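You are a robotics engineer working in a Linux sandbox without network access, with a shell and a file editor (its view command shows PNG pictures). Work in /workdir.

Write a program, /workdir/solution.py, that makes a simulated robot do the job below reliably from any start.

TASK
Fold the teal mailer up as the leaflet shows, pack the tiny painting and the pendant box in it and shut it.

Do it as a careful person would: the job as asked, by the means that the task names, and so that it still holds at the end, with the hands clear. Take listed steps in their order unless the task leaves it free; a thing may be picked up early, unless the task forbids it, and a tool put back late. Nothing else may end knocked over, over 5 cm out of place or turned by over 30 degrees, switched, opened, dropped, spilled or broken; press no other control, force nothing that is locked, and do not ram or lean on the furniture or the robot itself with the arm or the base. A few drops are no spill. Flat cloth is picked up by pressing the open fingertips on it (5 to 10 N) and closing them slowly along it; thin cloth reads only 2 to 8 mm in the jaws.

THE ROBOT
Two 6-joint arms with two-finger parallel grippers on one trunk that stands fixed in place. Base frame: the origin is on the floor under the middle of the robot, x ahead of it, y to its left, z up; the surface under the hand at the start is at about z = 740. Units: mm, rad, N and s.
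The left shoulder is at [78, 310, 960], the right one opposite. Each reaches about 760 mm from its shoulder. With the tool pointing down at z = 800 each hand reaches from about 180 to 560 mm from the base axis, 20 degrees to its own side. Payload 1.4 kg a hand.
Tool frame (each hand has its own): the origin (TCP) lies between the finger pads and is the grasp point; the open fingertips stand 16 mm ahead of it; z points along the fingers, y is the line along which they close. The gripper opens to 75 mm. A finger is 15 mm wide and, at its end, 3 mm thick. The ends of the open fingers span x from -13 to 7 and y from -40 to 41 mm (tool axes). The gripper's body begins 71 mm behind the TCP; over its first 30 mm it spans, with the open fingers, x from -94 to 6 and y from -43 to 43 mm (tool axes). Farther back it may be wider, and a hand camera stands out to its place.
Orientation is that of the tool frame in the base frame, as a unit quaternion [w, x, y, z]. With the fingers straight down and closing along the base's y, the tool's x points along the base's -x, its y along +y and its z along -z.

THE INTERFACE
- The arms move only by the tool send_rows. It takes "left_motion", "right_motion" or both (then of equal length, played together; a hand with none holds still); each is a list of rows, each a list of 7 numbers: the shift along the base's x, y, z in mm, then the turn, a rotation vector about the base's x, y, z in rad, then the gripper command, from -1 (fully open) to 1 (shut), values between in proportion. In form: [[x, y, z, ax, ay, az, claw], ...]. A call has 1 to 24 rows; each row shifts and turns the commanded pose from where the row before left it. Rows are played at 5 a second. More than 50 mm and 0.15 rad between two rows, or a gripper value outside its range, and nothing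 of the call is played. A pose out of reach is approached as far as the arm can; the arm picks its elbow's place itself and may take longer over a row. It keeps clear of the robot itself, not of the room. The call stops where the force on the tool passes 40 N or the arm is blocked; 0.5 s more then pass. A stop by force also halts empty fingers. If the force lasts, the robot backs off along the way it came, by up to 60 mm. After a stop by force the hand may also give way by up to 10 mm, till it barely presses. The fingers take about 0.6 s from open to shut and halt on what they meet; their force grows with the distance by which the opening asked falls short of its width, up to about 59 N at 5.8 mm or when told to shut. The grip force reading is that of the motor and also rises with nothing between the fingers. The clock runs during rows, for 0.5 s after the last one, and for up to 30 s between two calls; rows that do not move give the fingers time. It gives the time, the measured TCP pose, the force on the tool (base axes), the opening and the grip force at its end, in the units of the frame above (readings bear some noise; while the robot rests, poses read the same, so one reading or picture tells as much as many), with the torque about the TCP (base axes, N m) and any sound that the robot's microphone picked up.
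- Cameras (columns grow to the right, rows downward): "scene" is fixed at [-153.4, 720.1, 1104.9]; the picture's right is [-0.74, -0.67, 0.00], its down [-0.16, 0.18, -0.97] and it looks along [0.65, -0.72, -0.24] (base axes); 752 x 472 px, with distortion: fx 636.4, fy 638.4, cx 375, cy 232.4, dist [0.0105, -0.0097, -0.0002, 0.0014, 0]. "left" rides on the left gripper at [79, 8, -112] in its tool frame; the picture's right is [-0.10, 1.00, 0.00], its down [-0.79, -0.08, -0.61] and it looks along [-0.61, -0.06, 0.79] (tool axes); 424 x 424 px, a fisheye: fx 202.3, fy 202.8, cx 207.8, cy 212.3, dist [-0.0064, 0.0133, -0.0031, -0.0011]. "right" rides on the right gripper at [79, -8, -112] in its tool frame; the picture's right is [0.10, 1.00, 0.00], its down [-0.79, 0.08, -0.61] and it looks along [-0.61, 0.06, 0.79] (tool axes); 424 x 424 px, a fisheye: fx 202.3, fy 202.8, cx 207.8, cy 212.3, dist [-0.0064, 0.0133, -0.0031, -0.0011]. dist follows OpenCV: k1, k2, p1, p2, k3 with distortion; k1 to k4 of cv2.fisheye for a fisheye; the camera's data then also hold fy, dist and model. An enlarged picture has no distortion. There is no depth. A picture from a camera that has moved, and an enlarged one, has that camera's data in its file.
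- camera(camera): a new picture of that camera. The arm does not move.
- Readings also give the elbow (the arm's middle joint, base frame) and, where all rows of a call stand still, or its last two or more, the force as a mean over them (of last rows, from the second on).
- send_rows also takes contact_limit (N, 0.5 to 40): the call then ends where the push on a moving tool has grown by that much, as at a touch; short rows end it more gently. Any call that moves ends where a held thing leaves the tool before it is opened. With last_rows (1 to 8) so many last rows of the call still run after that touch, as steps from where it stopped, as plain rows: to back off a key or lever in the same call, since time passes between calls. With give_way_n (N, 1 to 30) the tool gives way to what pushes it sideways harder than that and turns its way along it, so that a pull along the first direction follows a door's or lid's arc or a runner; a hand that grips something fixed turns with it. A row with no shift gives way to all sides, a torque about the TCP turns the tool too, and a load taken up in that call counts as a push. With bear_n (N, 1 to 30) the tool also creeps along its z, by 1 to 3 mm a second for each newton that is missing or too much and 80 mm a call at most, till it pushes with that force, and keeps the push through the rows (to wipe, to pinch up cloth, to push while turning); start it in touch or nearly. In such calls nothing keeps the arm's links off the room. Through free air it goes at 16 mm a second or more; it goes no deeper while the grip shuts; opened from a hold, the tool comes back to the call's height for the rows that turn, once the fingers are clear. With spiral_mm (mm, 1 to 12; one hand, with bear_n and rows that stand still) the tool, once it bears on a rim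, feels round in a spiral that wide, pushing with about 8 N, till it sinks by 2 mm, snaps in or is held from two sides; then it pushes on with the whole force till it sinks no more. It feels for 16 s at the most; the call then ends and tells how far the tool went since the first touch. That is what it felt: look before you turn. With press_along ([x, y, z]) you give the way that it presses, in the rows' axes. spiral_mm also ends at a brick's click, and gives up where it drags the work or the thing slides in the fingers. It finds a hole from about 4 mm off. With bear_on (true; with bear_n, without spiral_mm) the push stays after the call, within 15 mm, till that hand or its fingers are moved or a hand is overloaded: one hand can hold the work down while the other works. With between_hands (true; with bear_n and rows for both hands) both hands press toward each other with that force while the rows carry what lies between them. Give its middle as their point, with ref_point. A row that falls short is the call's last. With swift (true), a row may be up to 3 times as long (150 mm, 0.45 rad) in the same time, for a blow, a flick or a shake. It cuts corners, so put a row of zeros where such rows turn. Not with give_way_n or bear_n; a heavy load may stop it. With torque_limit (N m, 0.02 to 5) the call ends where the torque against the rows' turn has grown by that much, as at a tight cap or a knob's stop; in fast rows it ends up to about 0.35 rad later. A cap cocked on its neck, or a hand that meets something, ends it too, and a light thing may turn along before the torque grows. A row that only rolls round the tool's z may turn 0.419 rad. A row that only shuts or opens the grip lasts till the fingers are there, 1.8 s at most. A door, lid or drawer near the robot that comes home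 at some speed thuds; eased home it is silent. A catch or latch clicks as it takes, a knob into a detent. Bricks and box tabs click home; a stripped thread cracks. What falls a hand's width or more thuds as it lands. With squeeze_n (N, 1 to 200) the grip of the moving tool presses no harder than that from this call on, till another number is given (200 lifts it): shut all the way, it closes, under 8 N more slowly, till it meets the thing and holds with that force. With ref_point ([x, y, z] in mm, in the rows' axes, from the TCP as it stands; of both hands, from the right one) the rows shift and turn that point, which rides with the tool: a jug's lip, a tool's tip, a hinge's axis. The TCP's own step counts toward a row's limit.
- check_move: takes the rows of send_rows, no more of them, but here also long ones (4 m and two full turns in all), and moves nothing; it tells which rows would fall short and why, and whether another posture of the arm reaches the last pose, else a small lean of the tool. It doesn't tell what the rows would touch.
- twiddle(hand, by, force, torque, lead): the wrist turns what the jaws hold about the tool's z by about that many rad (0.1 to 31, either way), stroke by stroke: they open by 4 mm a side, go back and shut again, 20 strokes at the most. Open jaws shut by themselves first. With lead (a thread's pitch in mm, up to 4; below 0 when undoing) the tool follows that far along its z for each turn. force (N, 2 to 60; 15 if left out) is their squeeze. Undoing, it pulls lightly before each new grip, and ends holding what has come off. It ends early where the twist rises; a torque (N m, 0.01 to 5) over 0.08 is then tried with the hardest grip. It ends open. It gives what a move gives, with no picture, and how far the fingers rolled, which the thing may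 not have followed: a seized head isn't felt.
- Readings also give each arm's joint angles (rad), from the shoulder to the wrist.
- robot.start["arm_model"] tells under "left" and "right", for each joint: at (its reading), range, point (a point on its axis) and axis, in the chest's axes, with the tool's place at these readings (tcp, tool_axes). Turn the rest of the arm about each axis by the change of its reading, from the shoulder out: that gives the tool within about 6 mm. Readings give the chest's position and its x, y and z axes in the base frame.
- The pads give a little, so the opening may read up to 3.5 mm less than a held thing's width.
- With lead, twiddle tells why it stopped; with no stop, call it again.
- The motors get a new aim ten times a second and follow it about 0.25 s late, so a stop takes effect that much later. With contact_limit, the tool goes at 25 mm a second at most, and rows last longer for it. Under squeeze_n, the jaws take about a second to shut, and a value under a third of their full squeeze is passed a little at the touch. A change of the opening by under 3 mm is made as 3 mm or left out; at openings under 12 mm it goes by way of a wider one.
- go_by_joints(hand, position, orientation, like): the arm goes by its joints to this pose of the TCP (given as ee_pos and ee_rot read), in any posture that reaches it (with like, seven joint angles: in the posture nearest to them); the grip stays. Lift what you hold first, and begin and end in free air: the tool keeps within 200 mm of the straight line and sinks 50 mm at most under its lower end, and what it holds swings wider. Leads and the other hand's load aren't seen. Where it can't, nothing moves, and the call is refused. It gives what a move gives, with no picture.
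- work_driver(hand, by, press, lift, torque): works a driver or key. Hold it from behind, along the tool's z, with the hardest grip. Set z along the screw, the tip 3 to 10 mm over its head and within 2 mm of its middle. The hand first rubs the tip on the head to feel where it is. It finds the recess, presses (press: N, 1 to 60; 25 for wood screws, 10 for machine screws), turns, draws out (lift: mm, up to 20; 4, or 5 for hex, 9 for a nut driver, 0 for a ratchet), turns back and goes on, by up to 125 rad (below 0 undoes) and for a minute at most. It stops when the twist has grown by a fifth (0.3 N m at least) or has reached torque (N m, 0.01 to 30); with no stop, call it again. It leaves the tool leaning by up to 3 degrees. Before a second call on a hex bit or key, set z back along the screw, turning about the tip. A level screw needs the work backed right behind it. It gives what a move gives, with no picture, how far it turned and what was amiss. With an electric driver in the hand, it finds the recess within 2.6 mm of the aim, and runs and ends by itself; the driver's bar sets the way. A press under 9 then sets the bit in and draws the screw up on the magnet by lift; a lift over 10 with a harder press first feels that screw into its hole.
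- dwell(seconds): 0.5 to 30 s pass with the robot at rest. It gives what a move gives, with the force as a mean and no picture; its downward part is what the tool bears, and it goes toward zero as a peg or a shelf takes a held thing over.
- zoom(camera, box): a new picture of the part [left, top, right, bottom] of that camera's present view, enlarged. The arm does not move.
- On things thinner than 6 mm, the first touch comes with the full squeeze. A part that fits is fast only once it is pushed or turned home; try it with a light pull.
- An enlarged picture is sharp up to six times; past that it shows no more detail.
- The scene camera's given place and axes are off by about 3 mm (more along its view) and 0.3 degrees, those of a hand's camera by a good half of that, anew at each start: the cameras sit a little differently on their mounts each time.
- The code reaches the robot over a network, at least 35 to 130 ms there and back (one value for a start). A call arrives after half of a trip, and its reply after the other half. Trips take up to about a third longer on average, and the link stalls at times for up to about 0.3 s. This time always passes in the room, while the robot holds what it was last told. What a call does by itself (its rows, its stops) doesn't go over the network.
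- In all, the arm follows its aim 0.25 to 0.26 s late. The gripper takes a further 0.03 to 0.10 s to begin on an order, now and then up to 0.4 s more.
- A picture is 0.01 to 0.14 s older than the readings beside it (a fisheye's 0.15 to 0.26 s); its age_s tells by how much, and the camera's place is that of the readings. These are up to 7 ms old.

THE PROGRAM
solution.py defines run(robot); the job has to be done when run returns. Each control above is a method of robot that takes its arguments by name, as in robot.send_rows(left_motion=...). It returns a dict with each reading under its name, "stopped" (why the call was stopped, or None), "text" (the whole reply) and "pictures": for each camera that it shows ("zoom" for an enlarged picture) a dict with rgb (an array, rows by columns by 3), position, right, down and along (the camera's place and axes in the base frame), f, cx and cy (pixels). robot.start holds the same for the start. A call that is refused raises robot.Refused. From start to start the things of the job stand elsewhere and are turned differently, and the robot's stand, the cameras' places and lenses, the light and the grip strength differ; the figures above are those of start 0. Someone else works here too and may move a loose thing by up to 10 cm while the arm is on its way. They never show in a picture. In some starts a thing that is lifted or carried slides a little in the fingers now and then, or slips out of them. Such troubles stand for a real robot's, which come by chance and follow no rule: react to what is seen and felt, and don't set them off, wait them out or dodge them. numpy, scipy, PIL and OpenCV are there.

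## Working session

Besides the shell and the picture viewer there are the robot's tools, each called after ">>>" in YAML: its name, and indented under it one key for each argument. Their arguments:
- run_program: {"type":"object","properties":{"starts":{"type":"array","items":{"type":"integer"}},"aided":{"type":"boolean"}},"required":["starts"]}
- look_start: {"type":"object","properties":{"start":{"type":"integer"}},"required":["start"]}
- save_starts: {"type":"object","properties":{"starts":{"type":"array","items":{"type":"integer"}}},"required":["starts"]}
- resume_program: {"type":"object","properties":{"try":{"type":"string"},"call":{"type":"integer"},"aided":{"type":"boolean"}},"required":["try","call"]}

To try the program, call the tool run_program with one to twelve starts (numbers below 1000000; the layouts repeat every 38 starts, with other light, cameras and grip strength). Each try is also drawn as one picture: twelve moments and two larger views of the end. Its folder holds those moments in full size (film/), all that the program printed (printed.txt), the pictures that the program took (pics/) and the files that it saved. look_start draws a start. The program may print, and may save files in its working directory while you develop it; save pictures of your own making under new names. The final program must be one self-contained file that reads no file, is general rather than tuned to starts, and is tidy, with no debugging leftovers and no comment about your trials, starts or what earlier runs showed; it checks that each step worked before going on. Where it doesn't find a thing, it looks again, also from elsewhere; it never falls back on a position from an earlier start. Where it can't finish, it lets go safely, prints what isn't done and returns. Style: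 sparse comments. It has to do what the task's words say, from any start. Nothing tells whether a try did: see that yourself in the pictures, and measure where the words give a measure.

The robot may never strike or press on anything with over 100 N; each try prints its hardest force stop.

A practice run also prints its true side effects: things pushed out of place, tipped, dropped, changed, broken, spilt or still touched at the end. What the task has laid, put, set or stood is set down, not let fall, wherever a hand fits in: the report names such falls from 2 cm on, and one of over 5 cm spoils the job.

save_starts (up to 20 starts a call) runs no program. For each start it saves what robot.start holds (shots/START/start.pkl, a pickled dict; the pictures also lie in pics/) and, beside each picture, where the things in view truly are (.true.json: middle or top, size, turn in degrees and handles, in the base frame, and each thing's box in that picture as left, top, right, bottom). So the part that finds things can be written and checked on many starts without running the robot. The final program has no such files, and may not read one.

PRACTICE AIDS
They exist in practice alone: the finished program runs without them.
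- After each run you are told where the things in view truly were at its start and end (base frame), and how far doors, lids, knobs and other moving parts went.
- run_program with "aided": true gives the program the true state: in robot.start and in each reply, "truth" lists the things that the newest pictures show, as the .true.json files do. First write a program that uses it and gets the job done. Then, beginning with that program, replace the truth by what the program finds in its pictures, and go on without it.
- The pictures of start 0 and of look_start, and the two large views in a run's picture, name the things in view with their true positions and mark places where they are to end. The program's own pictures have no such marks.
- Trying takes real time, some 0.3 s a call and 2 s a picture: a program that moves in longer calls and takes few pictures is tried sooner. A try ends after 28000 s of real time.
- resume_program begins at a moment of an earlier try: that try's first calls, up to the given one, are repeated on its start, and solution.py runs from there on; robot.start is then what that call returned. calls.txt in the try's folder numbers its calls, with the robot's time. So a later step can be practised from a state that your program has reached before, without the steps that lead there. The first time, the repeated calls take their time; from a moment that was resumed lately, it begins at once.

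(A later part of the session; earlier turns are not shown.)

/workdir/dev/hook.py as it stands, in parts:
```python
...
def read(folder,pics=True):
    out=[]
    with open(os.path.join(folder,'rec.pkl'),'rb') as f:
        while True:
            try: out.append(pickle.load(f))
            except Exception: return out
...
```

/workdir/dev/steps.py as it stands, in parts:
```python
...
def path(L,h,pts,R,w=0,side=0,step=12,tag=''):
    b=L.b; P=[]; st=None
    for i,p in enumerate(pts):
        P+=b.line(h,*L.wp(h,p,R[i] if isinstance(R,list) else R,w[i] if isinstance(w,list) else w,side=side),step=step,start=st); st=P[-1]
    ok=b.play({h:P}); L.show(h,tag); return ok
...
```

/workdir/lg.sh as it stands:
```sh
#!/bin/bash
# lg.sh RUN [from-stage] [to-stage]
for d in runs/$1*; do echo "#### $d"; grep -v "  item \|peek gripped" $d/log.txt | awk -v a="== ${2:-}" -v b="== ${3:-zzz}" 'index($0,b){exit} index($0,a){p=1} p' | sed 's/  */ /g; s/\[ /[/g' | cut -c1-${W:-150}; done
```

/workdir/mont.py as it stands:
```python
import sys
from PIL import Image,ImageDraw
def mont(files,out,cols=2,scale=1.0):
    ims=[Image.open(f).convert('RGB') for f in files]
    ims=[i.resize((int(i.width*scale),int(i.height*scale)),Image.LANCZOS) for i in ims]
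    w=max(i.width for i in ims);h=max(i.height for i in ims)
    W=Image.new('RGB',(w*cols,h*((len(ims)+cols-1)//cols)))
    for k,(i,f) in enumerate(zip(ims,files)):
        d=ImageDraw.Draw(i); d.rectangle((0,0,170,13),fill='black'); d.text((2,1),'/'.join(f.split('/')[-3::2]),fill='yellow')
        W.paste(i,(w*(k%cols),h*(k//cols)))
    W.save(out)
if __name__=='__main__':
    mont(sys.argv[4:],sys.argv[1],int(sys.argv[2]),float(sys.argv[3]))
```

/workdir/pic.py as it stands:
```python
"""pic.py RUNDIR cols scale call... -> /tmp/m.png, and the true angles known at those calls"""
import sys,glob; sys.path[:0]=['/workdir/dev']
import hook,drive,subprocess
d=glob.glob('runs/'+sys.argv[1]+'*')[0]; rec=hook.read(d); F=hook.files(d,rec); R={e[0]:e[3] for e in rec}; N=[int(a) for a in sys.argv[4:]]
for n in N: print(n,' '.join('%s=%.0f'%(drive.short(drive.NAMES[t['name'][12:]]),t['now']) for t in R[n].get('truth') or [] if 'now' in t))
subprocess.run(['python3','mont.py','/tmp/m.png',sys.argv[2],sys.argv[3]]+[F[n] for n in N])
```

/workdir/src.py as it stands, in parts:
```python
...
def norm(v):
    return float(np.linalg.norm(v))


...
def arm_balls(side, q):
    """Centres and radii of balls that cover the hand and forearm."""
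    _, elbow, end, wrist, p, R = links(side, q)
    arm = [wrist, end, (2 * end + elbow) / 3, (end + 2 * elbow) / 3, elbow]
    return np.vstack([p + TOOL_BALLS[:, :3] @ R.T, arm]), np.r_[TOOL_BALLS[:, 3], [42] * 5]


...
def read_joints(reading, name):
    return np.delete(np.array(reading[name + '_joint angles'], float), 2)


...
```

>>> run_program:
  starts: [43,44,45,47]
  aided: true

```text
start 43: the program ran to its end; ended at 719 s after 488 calls; force stops 0; side effects: none; picture: runs/071_start43/film.png
truly, at the start (base frame, mm): teal mailer middle [424.0, -20.0, 741.0], turned -95.0 degrees; tiny painting middle [520.0, 313.0, 748.0], turned -130.0 degrees; teal mailer inside top [428.0, -20.0, 743.0], turned -95.0 degrees; pendant box middle [666.0, -204.0, 749.0], turned -121.0 degrees; teal mailer right inner wall middle [408.0, -202.0, 741.0], turned to 0.0 degrees (shut 90.0, open 0.0); teal mailer right wall top middle [411.0, -170.0, 741.0], turned to 0.0 degrees (shut 90.0, open 0.0); teal mailer left inner wall middle [440.0, 163.0, 741.0], turned to 0.0 degrees (shut 90.0, open 0.0); teal mailer right outer wall middle [414.0, -137.0, 741.0], turned to -0.0 degrees (shut 90.0, open 0.0); teal mailer right front ear middle [333.0, -121.0, 741.0], turned to -0.0 degrees (shut 90.0, open 0.0)
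truly, at the end (base frame, mm): teal mailer middle [376.0, -6.0, 741.0], turned -98.0 degrees; tiny painting middle [384.0, 23.0, 751.0], turned 171.0 degrees; teal mailer inside top [380.0, -6.0, 743.0], turned -98.0 degrees; pendant box middle [370.0, -44.0, 752.0], turned 174.0 degrees; teal mailer right inner wall middle [360.0, -115.0, 808.0], turned to 63.9 degrees (shut 90.0, open 0.0); teal mailer right wall top middle [357.0, -136.0, 786.0], turned to 32.2 degrees (shut 90.0, open 0.0); teal mailer right front ear middle [329.0, -88.0, 773.0], turned to 81.5 degrees (shut 90.0, open 0.0); teal mailer right outer wall middle [360.0, -114.0, 762.0], turned to 43.9 degrees (shut 90.0, open 0.0); teal mailer right lid wing middle [443.0, -115.0, 849.0], turned to -0.0 degrees (shut 90.0, open 0.0); teal mailer right back ear middle [406.0, -101.0, 776.0], turned to 76.2 degrees (shut 90.0, open 0.0); teal mailer front wall middle [318.0, 3.0, 770.0], turned to 81.6 degrees (shut 90.0, open 0.0); teal mailer left lid wing middle [471.0, 80.0, 849.0], turned to -0.2 degrees (shut 90.0, open 0.0); teal mailer lid middle [457.0, -17.0, 848.0], turned to 15.8 degrees (shut 90.0, open 0.0); teal mailer tuck flap middle [466.0, -18.0, 926.0], turned to -1.0 degrees (shut 90.0, open 0.0); teal mailer left front ear middle [354.0, 87.0, 773.0], turned to 81.3 degrees (shut 90.0, open 0.0); teal mailer left inner wall middle [402.0, 176.0, 743.0], turned to 0.3 degrees (shut 90.0, open 0.0)
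truly, parts that move: teal mailer right inner wall turns from 90 (shut) to 0 (open) degrees: 0 at the start, 0 to 114.3 on the way, 63.9 at the end; teal mailer right wall top turns from 90 (shut) to 0 (open) degrees: 0 at the start, 0 to 64.1 on the way, 32.2 at the end; teal mailer left inner wall turns from 90 (shut) to 0 (open) degrees: 0 at the start, 0 to 0.3 on the way, 0.3 at the end; teal mailer right outer wall turns from 90 (shut) to 0 (open) degrees: -0 at the start, -0.2 to 90.4 on the way, 43.9 at the end; teal mailer right front ear turns from 90 (shut) to 0 (open) degrees: -0 at the start, -6.1 to 139 on the way, 81.5 at the end; teal mailer left wall top turns from 90 (shut) to 0 (open) degrees: 0 at the start, 0 to 0.6 on the way, 0.5 at the end; teal mailer left front ear turns from 90 (shut) to 0 (open) degrees: -0 at the start, -6.1 to 137.7 on the way, 81.3 at the end; teal mailer right back ear turns from 90 (shut) to 0 (open) degrees: 0 at the start, -7.7 to 128.9 on the way, 76.2 at the end

start 44: the program ran to its end; ended at 534 s after 347 calls; force stops 0; side effects: post box right front ear is still touched; post box left inner is still touched; picture: runs/071_start44/film.png
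truly, at the start (base frame, mm): teal mailer middle [363.0, -11.0, 741.0], turned 51.0 degrees; tiny painting middle [465.0, 251.0, 748.0], turned -107.0 degrees; teal mailer inside top [360.0, -8.0, 743.0], turned 51.0 degrees; pendant box middle [300.0, -279.0, 749.0], turned -21.0 degrees; teal mailer lid middle [236.0, 94.0, 741.0], turned to -0.0 degrees (shut 90.0, open 0.0); teal mailer back wall middle [299.0, 42.0, 741.0], turned to -0.0 degrees (shut 90.0, open 0.0); teal mailer left lid wing middle [173.0, 18.0, 741.0], turned to 0.0 degrees (shut 90.0, open 0.0); teal mailer right lid wing middle [298.0, 171.0, 741.0], turned to 0.0 degrees (shut 90.0, open 0.0); teal mailer tuck flap middle [175.0, 144.0, 741.0], turned to -0.0 degrees (shut 90.0, open 0.0); teal mailer left back ear middle [231.0, -43.0, 741.0], turned to 0.0 degrees (shut 90.0, open 0.0); teal mailer right back ear middle [369.0, 125.0, 741.0], turned to 0.0 degrees (shut 90.0, open 0.0); teal mailer left wall top middle [268.0, -127.0, 741.0], turned to 0.0 degrees (shut 90.0, open 0.0); teal mailer left outer wall middle [289.0, -102.0, 741.0], turned to -0.0 degrees (shut 90.0, open 0.0); teal mailer left inner wall middle [247.0, -152.0, 741.0], turned to 0.0 degrees (shut 90.0, open 0.0); teal mailer left front ear middle [358.0, -147.0, 741.0], turned to -0.0 degrees (shut 90.0, open 0.0); teal mailer right outer wall middle [438.0, 80.0, 741.0], turned to -0.0 degrees (shut 90.0, open 0.0)
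truly, at the end (base frame, mm): teal mailer middle [379.0, -1.0, 741.0], turned -89.0 degrees; tiny painting middle [513.0, 404.0, 748.0], turned -180.0 degrees; teal mailer inside top [383.0, -1.0, 743.0], turned -89.0 degrees; pendant box middle [512.0, -398.0, 749.0], turned 0.0 degrees; teal mailer left inner wall middle [378.0, 65.0, 782.0], turned to 88.5 degrees (shut 90.0, open 0.0); teal mailer right front ear middle [347.0, -88.0, 772.0], turned to 87.8 degrees (shut 90.0, open 0.0); teal mailer left outer wall middle [378.0, 88.0, 771.0], turned to 88.3 degrees (shut 90.0, open 0.0); teal mailer left wall top middle [378.0, 86.0, 803.0], turned to 54.8 degrees (shut 90.0, open 0.0); teal mailer left front ear middle [344.0, 83.0, 772.0], turned to 89.2 degrees (shut 90.0, open 0.0); teal mailer left back ear middle [416.0, 85.0, 775.0], turned to 88.9 degrees (shut 90.0, open 0.0); teal mailer right outer wall middle [381.0, -119.0, 742.0], turned to 0.9 degrees (shut 90.0, open 0.0); teal mailer right back ear middle [419.0, -91.0, 775.0], turned to 77.0 degrees (shut 90.0, open 0.0); teal mailer right wall top middle [381.0, -152.0, 744.0], turned to 32.0 degrees (shut 90.0, open 0.0); teal mailer front wall middle [322.0, -2.0, 771.0], turned to 83.5 degrees (shut 90.0, open 0.0); teal mailer right inner wall middle [382.0, -179.0, 762.0], turned to -0.7 degrees (shut 90.0, open 0.0); teal mailer back wall middle [440.0, 0.0, 770.0], turned to 75.6 degrees (shut 90.0, open 0.0)
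truly, parts that move: teal mailer lid turns from 90 (shut) to 0 (open) degrees: -0 at the start, -37.2 to 34.6 on the way, -15.4 at the end; teal mailer back wall turns from 90 (shut) to 0 (open) degrees: -0 at the start, -0 to 139 on the way, 75.6 at the end; teal mailer left lid wing turns from 90 (shut) to 0 (open) degrees: 0 at the start, 0 to 0 on the way, 0 at the end; teal mailer right lid wing turns from 90 (shut) to 0 (open) degrees: 0 at the start, -0.1 to 0 on the way, 0 at the end; teal mailer tuck flap turns from 90 (shut) to 0 (open) degrees: -0 at the start, -2.4 to 6.5 on the way, -1.3 at the end; teal mailer left back ear turns from 90 (shut) to 0 (open) degrees: 0 at the start, -8.6 to 129.3 on the way, 88.9 at the end; teal mailer right back ear turns from 90 (shut) to 0 (open) degrees: 0 at the start, -8.6 to 130.2 on the way, 77 at the end; teal mailer left wall top turns from 90 (shut) to 0 (open) degrees: 0 at the start, 0 to 70.6 on the way, 54.8 at the end

start 45: the program ran to its end; ended at 521 s after 332 calls; force stops 0; side effects: post box right side is still touched; post box right inner is still touched; post box left side is still touched; post box left inner is still touched; picture: runs/071_start45/film.png
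truly, at the start (base frame, mm): teal mailer middle [406.0, -103.0, 741.0], turned -49.0 degrees; tiny painting middle [404.0, 324.0, 748.0], turned -96.0 degrees; teal mailer inside top [409.0, -100.0, 743.0], turned -49.0 degrees; pendant box middle [404.0, -322.0, 749.0], turned 126.0 degrees; teal mailer right front ear middle [415.0, -239.0, 741.0], turned to -0.0 degrees (shut 90.0, open 0.0); teal mailer front wall middle [343.0, -157.0, 741.0], turned to 0.0 degrees (shut 90.0, open 0.0); teal mailer right outer wall middle [483.0, -192.0, 741.0], turned to -0.0 degrees (shut 90.0, open 0.0); teal mailer right wall top middle [504.0, -217.0, 741.0], turned to 0.0 degrees (shut 90.0, open 0.0); teal mailer left front ear middle [272.0, -75.0, 741.0], turned to -0.0 degrees (shut 90.0, open 0.0); teal mailer right inner wall middle [526.0, -241.0, 741.0], turned to 0.0 degrees (shut 90.0, open 0.0); teal mailer right back ear middle [539.0, -131.0, 741.0], turned to 0.0 degrees (shut 90.0, open 0.0); teal mailer back wall middle [469.0, -48.0, 741.0], turned to -0.0 degrees (shut 90.0, open 0.0); teal mailer left outer wall middle [328.0, -14.0, 741.0], turned to -0.0 degrees (shut 90.0, open 0.0); teal mailer left wall top middle [307.0, 11.0, 741.0], turned to 0.0 degrees (shut 90.0, open 0.0); teal mailer left back ear middle [396.0, 33.0, 741.0], turned to 0.0 degrees (shut 90.0, open 0.0); teal mailer left inner wall middle [285.0, 35.0, 741.0], turned to 0.0 degrees (shut 90.0, open 0.0)
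truly, at the end (base frame, mm): teal mailer middle [391.0, -12.0, 741.0], turned -91.0 degrees; tiny painting middle [513.0, 398.0, 748.0], turned 180.0 degrees; teal mailer inside top [395.0, -12.0, 743.0], turned -91.0 degrees; pendant box middle [516.0, -419.0, 749.0], turned 180.0 degrees; teal mailer right front ear middle [359.0, -97.0, 770.0], turned to 89.6 degrees (shut 90.0, open 0.0); teal mailer left inner wall middle [392.0, 51.0, 777.0], turned to 41.8 degrees (shut 90.0, open 0.0); teal mailer right inner wall middle [390.0, -94.0, 772.0], turned to 92.6 degrees (shut 90.0, open 0.0); teal mailer right outer wall middle [390.0, -100.0, 771.0], turned to 90.0 degrees (shut 90.0, open 0.0); teal mailer left front ear middle [362.0, 74.0, 770.0], turned to 89.6 degrees (shut 90.0, open 0.0); teal mailer left outer wall middle [393.0, 76.0, 771.0], turned to 90.1 degrees (shut 90.0, open 0.0); teal mailer right wall top middle [390.0, -97.0, 801.0], turned to 87.9 degrees (shut 90.0, open 0.0); teal mailer left wall top middle [393.0, 73.0, 800.0], turned to 99.1 degrees (shut 90.0, open 0.0); teal mailer left back ear middle [424.0, 73.0, 770.0], turned to 89.6 degrees (shut 90.0, open 0.0); teal mailer front wall middle [337.0, -11.0, 771.0], turned to 88.5 degrees (shut 90.0, open 0.0); teal mailer back wall middle [446.0, -13.0, 771.0], turned to 87.9 degrees (shut 90.0, open 0.0); teal mailer left lid wing middle [462.0, 86.0, 852.0], turned to 0.0 degrees (shut 90.0, open 0.0)
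truly, parts that move: teal mailer right front ear turns from 90 (shut) to 0 (open) degrees: -0 at the start, -5.7 to 135.4 on the way, 89.6 at the end; teal mailer front wall turns from 90 (shut) to 0 (open) degrees: 0 at the start, 0 to 137.6 on the way, 88.5 at the end; teal mailer right outer wall turns from 90 (shut) to 0 (open) degrees: -0 at the start, -0 to 90.4 on the way, 90 at the end; teal mailer right wall top turns from 90 (shut) to 0 (open) degrees: 0 at the start, 0 to 98 on the way, 87.9 at the end; teal mailer left front ear turns from 90 (shut) to 0 (open) degrees: -0 at the start, -5.7 to 140.5 on the way, 89.6 at the end; teal mailer right inner wall turns from 90 (shut) to 0 (open) degrees: 0 at the start, 0 to 107.8 on the way, 92.6 at the end; teal mailer right back ear turns from 90 (shut) to 0 (open) degrees: 0 at the start, -9.2 to 134.2 on the way, 89.6 at the end; teal mailer back wall turns from 90 (shut) to 0 (open) degrees: -0 at the start, -0 to 139.3 on the way, 87.9 at the end

start 47: the program ran to its end; ended at 508 s after 349 calls; force stops 0; side effects: post box right side is still touched; post box right inner is still touched; post box left side is still touched; post box left inner is still touched; picture: runs/071_start47/film.png
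truly, at the start (base frame, mm): teal mailer middle [428.0, -56.0, 741.0], turned -134.0 degrees; tiny painting middle [279.0, 111.0, 748.0], turned -140.0 degrees; teal mailer inside top [431.0, -59.0, 743.0], turned -134.0 degrees; pendant box middle [420.0, -343.0, 749.0], turned 180.0 degrees; teal mailer right inner wall middle [300.0, -187.0, 741.0], turned to 0.0 degrees (shut 90.0, open 0.0); teal mailer right wall top middle [322.0, -164.0, 741.0], turned to 0.0 degrees (shut 90.0, open 0.0); teal mailer right back ear middle [411.0, -191.0, 741.0], turned to 0.0 degrees (shut 90.0, open 0.0); teal mailer right lid wing middle [477.0, -243.0, 741.0], turned to 0.0 degrees (shut 90.0, open 0.0); teal mailer right outer wall middle [345.0, -140.0, 741.0], turned to -0.0 degrees (shut 90.0, open 0.0); teal mailer left front ear middle [445.0, 79.0, 741.0], turned to -0.0 degrees (shut 90.0, open 0.0)
truly, at the end (base frame, mm): teal mailer middle [389.0, 1.0, 741.0], turned -90.0 degrees; tiny painting middle [518.0, 397.0, 748.0], turned 0.0 degrees; pendant box middle [520.0, -398.0, 749.0], turned 180.0 degrees; teal mailer left front ear middle [357.0, 85.0, 770.0], turned to 89.8 degrees (shut 90.0, open 0.0); teal mailer right inner wall middle [390.0, -64.0, 777.0], turned to 43.7 degrees (shut 90.0, open 0.0); teal mailer left inner wall middle [389.0, 82.0, 771.0], turned to 90.8 degrees (shut 90.0, open 0.0); teal mailer left outer wall middle [389.0, 89.0, 771.0], turned to 90.3 degrees (shut 90.0, open 0.0); teal mailer right front ear middle [359.0, -85.0, 770.0], turned to 89.3 degrees (shut 90.0, open 0.0); teal mailer right outer wall middle [390.0, -88.0, 771.0], turned to 88.5 degrees (shut 90.0, open 0.0); teal mailer left wall top middle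 [389.0, 85.0, 801.0], turned to 89.7 degrees (shut 90.0, open 0.0); teal mailer right wall top middle [390.0, -86.0, 800.0], turned to 98.0 degrees (shut 90.0, open 0.0); teal mailer right back ear middle [421.0, -84.0, 771.0], turned to 89.3 degrees (shut 90.0, open 0.0); teal mailer front wall middle [334.0, 0.0, 771.0], turned to 88.1 degrees (shut 90.0, open 0.0); teal mailer back wall middle [445.0, 1.0, 771.0], turned to 87.1 degrees (shut 90.0, open 0.0); teal mailer right lid wing middle [459.0, -97.0, 852.0], turned to 0.0 degrees (shut 90.0, open 0.0); teal mailer left lid wing middle [458.0, 100.0, 852.0], turned to 0.0 degrees (shut 90.0, open 0.0)
truly, parts that move: teal mailer right inner wall turns from 90 (shut) to 0 (open) degrees: 0 at the start, 0 to 43.7 on the way, 43.7 at the end; teal mailer right wall top turns from 90 (shut) to 0 (open) degrees: 0 at the start, 0 to 98 on the way, 98 at the end; teal mailer right back ear turns from 90 (shut) to 0 (open) degrees: 0 at the start, -7.2 to 125.8 on the way, 89.3 at the end; teal mailer right lid wing turns from 90 (shut) to 0 (open) degrees: 0 at the start, 0 to 0 on the way, 0 at the end; teal mailer right outer wall turns from 90 (shut) to 0 (open) degrees: -0 at the start, -0 to 88.5 on the way, 88.5 at the end; teal mailer left front ear turns from 90 (shut) to 0 (open) degrees: -0 at the start, -7.7 to 137.9 on the way, 89.8 at the end; teal mailer lid turns from 90 (shut) to 0 (open) degrees: -0 at the start, -32.7 to 36.4 on the way, -10.7 at the end; teal mailer back wall turns from 90 (shut) to 0 (open) degrees: -0 at the start, -0 to 138.3 on the way, 87.1 at the end
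```

```bash
cd /workdir && W=135 ./lg.sh 071 stand_walls_up pack | grep -v "peek lifted\|peek side" | cut -c1-135; grep -h "back=" runs/071*/log.txt | grep -c xx; for s in 43 44 45 47; do echo $s $(./lg.sh 071_start$s fold_front stand_walls_up | grep -o "^[0-9]* \|back=[0-9]*\|be.=[0-9]*\|fe.=[0-9]*" | tr -d '\n' | grep -o "[0-9]* \(back\|be.\|fe.\)=[0-9]\{2,3\}" | tr '\n' ';'); done
```

```text
#### runs/071_start43
262 == stand_walls_up t=402
266 peek clasp d[0 0 0] t0 be+=89 | L[38 -55 31] e[3 -2 -3] w2 R[84 18 34] e[-1 0 1] w3
270 peek wiped d[0 2 1] t0 fe+=92 be+=100 front=91 back=72 | L[38 -54 31] e[3 -1 -2] w3 R[75 23 30] e[-13 15 30] w4
275 look [398, -1, -88] t0 fe+=82 be+=94 back=68 | err 0.2 1.2 0.2 fe++35 be++6
281 look [398, -1, -88] t1 front=82 | err 0.5 3.4 0.3 
284 peek lid back d[1 1 -1] t1 lid=6 | L[59 95 125] e[-1 -5 -3] w0 R[80 24 35] e[3 2 5] w2
290 look [399, 0, -89] t1 lid=14 | err 1.6 2.7 0.6 
291 == close_first_side t=440
302 peek rolled d[10 15 -5] t1 | L[82 -19 44] e[5 -9 -8] w66 R[73 26 36] e[-4 5 5] w2
307 peek floor d[8 12 -3] t0 fe-=89 be+=87 front=74 | L[79 -15 7] e[3 -5 1] w43 R[74 27 36] e[-4 5 5] w2
310 peek pinched d[0 1 3] t0 fe-=94 be+=93 front=82 | L[83 -14 7] e[-2 -4 1] w2 R[78 27 35] e[1 5 5] w2
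314 peek let go d[0 1 2] t0 fe-=82 front=81 | L[83 -10 26] e[-2 0 0] w24 R[79 27 35] e[1 5 5] w2
318 peek seated d[0 1 2] t0 fe-=93 front=93 | L[84 -10 13] e[-2 -1 -2] w3 R[78 28 36] e[1 6 5] w2
325 look [399, 1, -87] t0 fe-=82 front=79 | err 2.5 2.1 0.1 o-+120
335 look [397, 0, -85] t0 fe-=70 front=82 | err 0.2 3.6 -0.1 fe-+12 o-+5
336 == change_sides t=490
343 look [400, 4, -87] t0 | err -0.4 0.4 0.1 i-+90 t-+89
351 look [398, 3, -87] t0 fe-=90 | err -0.5 -0.2 -0.2 fe--20
352 == close_second_side t=512
363 peek rolled d[-7 2 -2] t0 i+=26 t+=62 o+=90 fe-=88 be+=98 | L[89 -10 22] e[3 -4 -3] w2 R[68 -8 58] e[-9 2 6] w66
368 peek floor d[-7 2 -2] t0 i+=102 t+=39 be+=93 | L[89 -10 22] e[3 -4 -3] w2 R[66 1 25] e[-10 11 19] w42
371 peek pinched d[-7 1 -1] t0 i+=114 t+=31 be+=89 | L[87 -11 22] e[1 -5 -3] w2 R[70 3 21] e[-15 13 15] w38
375 peek let go d[-12 -6 -2] t2 i+=110 t+=33 front=86 back=70 | L[82 -14 21] e[-4 -8 -4] w2 R[76 -4 27] e[-9 6 1] w41
379 peek seated d[-14 -8 -4] t0 fe-=86 front=84 | L[82 -14 21] e[-4 -8 -4] w2 R[78 -9 18] e[-11 3 4] w41
382 TEXT stopped in row 4 (right hand): the held thing left the tool; the commanded pose is now the measured one
387 look [375, -15, -96] t1 i+=64 o+=51 fe+=83 fe-=80 be+=76 | err 1.7 0.9 0.6 i+-13 t++13 fe-+10 be++4
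397 look [374, -12, -96] t0 | err 1.3 -0.5 0.1 i++22 t++9
#### runs/071_start44
241 == stand_walls_up t=393
245 peek clasp d[0 0 0] t0 be-=88 fe-=88 | R[36 -55 31] e[2 -2 -2] w3 L[85 15 32] e[0 -3 -1] w3
249 peek wiped d[1 0 0] t0 back=92 | R[36 -54 31] e[2 -1 -2] w3 L[85 9 14] e[-2 -10 -2] w3
254 look [404, -1, -91] t1 | err -1.4 0.9 0.5 fe-+10
260 look [404, -1, -91] t1 | err -2.5 0.2 0.6 
263 peek lid back d[1 1 1] t1 lid=-37 be-=90 fe-=90 | R[58 92 124] e[-2 -8 -4] w0 L[84 6 15] e[0 -1 2] w2
269 look [405, 0, -90] t1 lid=-16 | err -1.7 -0.0 0.2 
270 == close_first_side t=433
281 peek rolled d[-11 -1 -3] t0 i+=-1 t+=32 | R[79 -18 45] e[2 -8 -7] w66 L[81 2 15] e[-3 -6 1] w2
286 peek floor d[-11 -1 -3] t0 | R[76 -17 8] e[0 -7 1] w43 L[81 2 15] e[-2 -6 1] w2
289 peek pinched d[-10 0 -3] t0 be+=93 fe+=92 | R[83 -10 7] e[-2 0 1] w3 L[81 2 15] e[-3 -6 1] w2
293 peek let go d[-10 -1 -3] t0 be+=78 fe+=79 | R[85 -9 24] e[0 1 -2] w24 L[81 2 15] e[-3 -6 1] w2
297 peek seated d[-10 -1 -3] t0 be+=89 fe+=88 | R[86 -13 6] e[1 -4 -6] w4 L[81 3 14] e[-2 -6 1] w2
304 look [395, -1, -93] t0 be+=77 fe+=79 | err 1.0 -1.1 0.7 o++104
314 look [396, -1, -93] t0 | err -1.4 -2.1 0.2 
315 == change_sides t=488
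322 look [394, -4, -92] t0 back=79 fe-=82 front=82 | err -0.4 1.0 0.0 fe-+28 i++91 t++58
330 look [391, -4, -91] t0 fe+=90 | err 0.2 0.8 0.1 fe+-11
331 == close_second_side t=511
342 peek rolled d[-8 0 2] t0 back=75 be-=94 t-=65 i-=26 | R[86 -12 20] e[2 -5 -5] w2 L[69 -9 58] e[-8 1 6] w66
346 TEXT left hand out of reach, approached as far as the arm can: row 1 (row 1: the arm would meet the other arm; short by 5.0 mm and 
TROUBLE the arms are in each other's way [' File "/workdir/src.py", line 330, in move', ' ~~~~~~~~~^^^^^^^^^^^^^^^^^^^^^^^^^^^^^^^^^^^^
347 peek trouble d[-8 0 2] t0 be-=89 t-=55 i-=88 fe+=88 | R[86 -12 20] e[0 0 0] w2 L[69 -6 26] e[0 0 0] w42
#### runs/071_start45
225 == stand_walls_up t=379
229 peek clasp d[0 0 0] t0 fe-=88 be-=88 | R[37 -55 33] e[2 -1 -1] w2 L[86 17 33] e[1 -1 0] w3
233 peek wiped d[0 -1 -1] t0 fe-=91 back=88 be-=91 | R[37 -54 33] e[2 0 -1] w2 L[84 10 16] e[-1 -8 1] w3
238 look [400, -6, -91] t1 | err 1.4 2.1 0.2 fe-+4 be-+17
244 look [400, -6, -91] t1 | err 0.3 -0.6 0.3 
247 peek lid back d[2 1 2] t1 lid=-28 | R[56 93 127] e[-4 -7 -2] w0 L[85 7 16] e[0 -2 0] w2
253 look [401, -5, -89] t1 lid=-12 | err 0.2 -0.5 -0.4 
254 == close_first_side t=420
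265 peek rolled d[-7 0 -3] t0 t+=88 i+=12 | R[74 -12 52] e[-3 -2 0] w66 L[84 6 16] e[0 -5 0] w2
270 peek floor d[-6 -1 -3] t0 o+=89 t+=98 i+=50 | R[70 -11 7] e[-6 -1 1] w41 L[83 5 16] e[-1 -5 0] w2
271 TEXT stopped in row 1 (right hand): the held thing left the tool; the commanded pose is now the measured one
274 peek pinched d[-5 0 -2] t0 o+=90 t+=72 i+=108 | R[84 -6 7] e[-1 4 1] w9 L[84 6 16] e[0 -4 0] w2
278 peek let go d[-5 0 -2] t0 t+=77 i+=102 | R[86 -9 24] e[1 1 -2] w24 L[84 6 16] e[0 -4 0] w2
280 TEXT heard: click, click
282 peek seated d[-4 0 -2] t0 t+=80 i+=100 | R[83 -10 13] e[-3 -2 0] w10 L[83 7 16] e[0 -4 0] w2
289 look [397, -6, -91] t0 | err 2.7 4.1 0.0 fe+-8 be+-10
299 look [397, -6, -91] t0 t+=87 i+=92 | err 1.3 -1.4 -0.0 o++74 i++8
300 == change_sides t=476
307 look [396, -7, -91] t0 fe-=84 | err -0.1 1.5 -0.1 fe--17
315 look [395, -8, -91] t0 | err 1.4 3.4 0.2 
316 == close_second_side t=497
327 peek rolled d[-3 -3 0] t0 o-=90 t-=83 i-=12 | R[86 -11 23] e[2 -4 -2] w9 L[75 -10 53] e[-2 0 0] w66
331 TEXT left hand out of reach, approached as far as the arm can: row 1 (row 1: the arm would meet the other arm; short by 5.0 mm and 
TROUBLE the arms are in each other's way [' File "/workdir/src.py", line 330, in move', ' ~~~~~~~~~^^^^^^^^^^^^^^^^^^^^^^^^^^^^^^^^^^^^
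332 peek trouble d[-3 -3 0] t0 t-=99 i-=42 | R[86 -11 23] e[0 0 0] w9 L[66 -7 25] e[0 0 0] w41
#### runs/071_start47
242 == stand_walls_up t=376
246 peek clasp d[0 0 0] t0 be+=89 back=74 fe+=89 front=89 | L[39 -56 34] e[2 -3 0] w2 R[84 17 33] e[-1 -1 0] w2
250 peek wiped d[1 0 0] t0 back=91 | L[40 -56 33] e[3 -3 0] w2 R[83 10 14] e[-4 -6 1] w3
255 look [395, -4, -90] t0 | err -0.9 0.4 0.1 be++19 fe++10
261 look [394, -4, -90] t0 | err -0.8 2.2 0.1 
264 peek lid back d[2 -1 -1] t0 lid=-33 | L[57 92 127] e[-3 -8 -2] w0 R[83 8 16] e[0 -2 1] w2
270 look [396, -6, -91] t0 lid=-11 | err -0.5 3.3 -0.2 
271 == close_first_side t=414
282 peek rolled d[-6 0 2] t0 i-=14 t-=76 | L[70 -10 57] e[-6 0 5] w66 R[80 6 15] e[-1 -3 1] w2
287 peek floor d[-6 0 2] t0 i-=50 t-=98 | L[71 -9 8] e[-5 1 2] w41 R[80 6 16] e[-1 -3 1] w2
288 TEXT stopped in row 1 (left hand): the held thing left the tool; the commanded pose is now the measured one
291 peek pinched d[-5 -1 2] t0 i-=106 t-=75 o-=90 | L[84 -7 8] e[-1 3 2] w9 R[80 6 15] e[-1 -3 1] w2
295 peek let go d[-5 -1 2] t0 i-=101 t-=78 | L[87 -10 25] e[2 0 -1] w24 R[81 6 15] e[0 -3 0] w2
296 TEXT heard: click, click
299 peek seated d[-5 -1 2] t0 t-=80 | L[84 -11 12] e[-2 -3 -1] w10 R[80 6 15] e[-1 -3 1] w2
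306 look [391, -7, -89] t0 i-=100 | err 2.2 2.1 -0.2 fe--6 t-+8 be--4
316 look [391, -6, -89] t0 i-=90 t-=90 | err 0.9 2.8 0.2 t--10
317 == change_sides t=465
324 look [391, -1, -89] t0 fe+=79 | err -0.3 -0.0 -0.4 
332 look [390, -2, -89] t0 | err 1.4 -0.8 -0.5 
333 == close_second_side t=485
344 peek rolled d[-3 2 -1] t0 i+=12 t+=86 o+=87 | L[87 -11 22] e[1 -4 -3] w9 R[71 -12 52] e[-6 -2 0] w66
348 TEXT right hand out of reach, approached as far as the arm can: row 2 (row 2: the arm would meet the other arm; short by 5.0 mm and
TROUBLE the arms are in each other's way [' File "/workdir/src.py", line 330, in move', ' ~~~~~~~~~^^^^^^^^^^^^^^^^^^^^^^^^^^^^^^^^^^^^
349 peek trouble d[-3 3 -1] t0 i+=44 t+=98 o+=88 back=87 | L[87 -12 22] e[0 0 0] w9 R[64 -8 24] e[0 0 0] w42
0
43 171 back=701;81 back=761;210 be-=136;69216 be-=812;20 fe-=137;245 be+=129;74251 be+=762;55 fe+=138;261 fe+=82;
44 150 back=691;60 back=801;174 back=781;189 back=74;130195 be+=771;99 fe+=133;205 fe+=792;224 back=76;129230 be-=762;34 fe-=137;240 fe-=82;
45 134 back=701;44 back=811;168 back=791;173 be+=134;70179 be+=801;83 fe+=135;189 fe+=801;208 be-=134;214 be-=792;18 fe-=140;224 fe-=84;
47 151 back=701;61 back=801;175 back=781;190 back=71;143196 back=69;85200 fe-=138;206 fe-=822;225 be+=125;75231 be+=742;35 fe+=133;241 fe+=79;
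```

```bash
cd /workdir && for s in 44 45 47; do grep "peek lifted\|peek side" runs/071_start$s/log.txt | sed 's/  */ /g'; done; python3 - <<'E'
import sys,glob; sys.path[:0]=['dev']
import hook,src as S,numpy as np
np.set_printoptions(precision=0,suppress=True,linewidth=200)
for d,n in(('071_start44',346),('071_start45',331),('071_start47',348),('069_start44',324),('071_start45',269),('071_start47',286),('069_start66',325),('069_start42',324)):
    r={e[0]:e[3] for e in hook.read('runs/'+d)}[n]
    (c,a),(e,b)=[S.arm_balls(s,S.read_joints(r,k)) for s,k in((1,'left'),(-1,'right'))]
    D=np.linalg.norm(c[:,None]-e,axis=-1)-a[:,None]-b; i=np.unravel_index(D.argmin(),D.shape); print(d,n,i,D.min().round(),np.diag(D))
E
python3 pic.py 071_start44 3 0.7 274 277 279
```

```text
274 peek lifted d[-5 5 -1] t7 o-=2 | R[238 -16 13] e[-2 -1 -1] w0 L[90 6 27] e[ 3 -3 -5] w2
277 peek side 20 d[-9 1 -2] t1 o+=5 i+=13 t+=16 | R[187 -18 25] e[ 1 -3 -7] w0 L[83 2 15] e[ 0 -7 2] w2
279 peek side 92 d[-12 -1 -3] t0 o+=0 | R[ 86 -16 105] e[-3 -1 2] w0 L[81 2 15] e[-3 -6 1] w2
335 peek lifted d[-10 -3 5] t9 o+=8 fe+=84 | R[97 -9 22] e[ 7 -3 -3] w2 L[237 -17 14] e[-3 -2 0] w0
338 peek side 20 d[-10 2 4] t0 be-=76 t-=8 o-=16 i-=7 o+=1 fe+=86 | R[ 86 -11 20] e[ 1 -5 -5] w2 L[187 -16 28] e[ 1 -1 -3] w0
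340 peek side 92 d[-12 3 5] t0 be-=89 t-=6 o-=88 i-=6 fe-=89 | R[ 87 -11 21] e[ 2 -5 -4] w2 L[ 91 -17 102] e[ 1 -2 -2] w0
258 peek lifted d[-3 4 -1] t7 | R[240 -16 13] e[ 0 -1 -1] w0 L[91 7 30] e[ 4 -4 -4] w2
261 peek side 20 d[-6 1 -2] t0 o+=15 t+=8 i+=7 | R[188 -16 28] e[ 2 -1 -4] w0 L[85 5 16] e[ 1 -6 0] w2
263 peek side 92 d[-7 0 -3] t0 fe+=89 o+=83 t+=13 be+=89 | R[ 91 -16 103] e[ 1 -1 -1] w0 L[84 6 16] e[ 0 -5 0] w2
320 peek lifted d[-2 -4 0] t11 | R[93 -8 24] e[ 3 -1 -2] w9 L[239 -19 12] e[-1 -4 -2] w0
323 peek side 20 d[-2 -2 0] t1 o-=14 t-=8 i-=7 | R[ 85 -10 23] e[ 1 -3 -2] w9 L[189 -16 26] e[ 3 -1 -6] w0
325 peek side 92 d[-3 -3 0] t0 fe-=89 o-=86 be-=89 i-=5 | R[ 85 -11 23] e[ 1 -4 -2] w9 L[ 92 -18 99] e[ 2 -3 -4] w0
275 peek lifted d[-5 0 1] t7 | L[239 -17 15] e[-1 -2 1] w0 R[85 7 29] e[ 1 -2 -3] w2
278 peek side 20 d[-5 0 1] t0 fe+=91 i-=7 t-=8 o-=16 | L[188 -16 28] e[ 2 -1 -4] w0 R[81 5 16] e[ 0 -4 1] w2
280 peek side 92 d[-6 0 2] t0 be+=92 fe-=89 i-=5 t-=6 o-=88 be-=89 | L[ 90 -17 103] e[ 0 -2 -1] w0 R[80 6 15] e[-1 -3 1] w2
337 peek lifted d[0 6 0] t11 | L[95 -7 24] e[ 3 0 -1] w9 R[238 -18 11] e[-2 -3 -3] w0
340 peek side 20 d[-2 2 0] t0 i+=9 t+=10 o+=12 | L[ 87 -11 22] e[ 1 -4 -3] w9 R[187 -17 26] e[ 1 -2 -6] w0
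342 peek side 92 d[-3 2 -1] t0 i+=5 be+=89 o+=85 fe+=89 | L[ 88 -11 22] e[ 2 -4 -3] w9 R[ 90 -17 101] e[ 0 -2 -3] w0
071_start44 346 (np.int64(5), np.int64(4)) 21.0 [136.  92.  92.  92.  91.  91.  75. 113.  72. 116. 188. 260. 333.]
071_start45 331 (np.int64(5), np.int64(4)) 13.0 [123.  81.  83.  83.  83.  83.  69. 104.  66. 113. 186. 258. 331.]
071_start47 348 (np.int64(3), np.int64(2)) 5.0 [108.  69.  75.  75.  75.  75.  64.  97.  64. 115. 188. 261. 334.]
069_start44 324 (np.int64(5), np.int64(4)) 26.0 [151. 103.  99. 100.  94.  95.  79. 128.  73. 112. 182. 253. 323.]
071_start45 269 (np.int64(5), np.int64(4)) 8.0 [124.  79.  80.  81.  78.  78.  65. 109.  63. 119. 181. 243. 306.]
071_start47 286 (np.int64(5), np.int64(4)) -2.0 [108.  65.  68.  68.  68.  67.  55.  95.  55. 116. 178. 240. 304.]
069_start66 325 (np.int64(3), np.int64(2)) 25.0 [136.  92.  92.  92.  93.  93.  77. 110.  73. 117. 186. 255. 325.]
069_start42 324 (np.int64(5), np.int64(4)) 21.0 [135.  92.  92.  92.  91.  91.  76. 116.  73. 117. 186. 256. 325.]
274 fe-=90 be-=90 o-=2 t-=0 i+=-0 front=89 i-=0 back=92 t+=-0 w-=0 o+=1 lid=-16
277 i+=13 fe-=90 be-=90 o-=1 t+=16 t-=1 o+=5 front=89 i-=1 back=92 w-=0 fe+=79
279 fe-=91 be-=91 o-=1 t-=1 w+=0 fe+=79 be+=77 front=89 back=92 i-=1 w-=0 o+=0
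```

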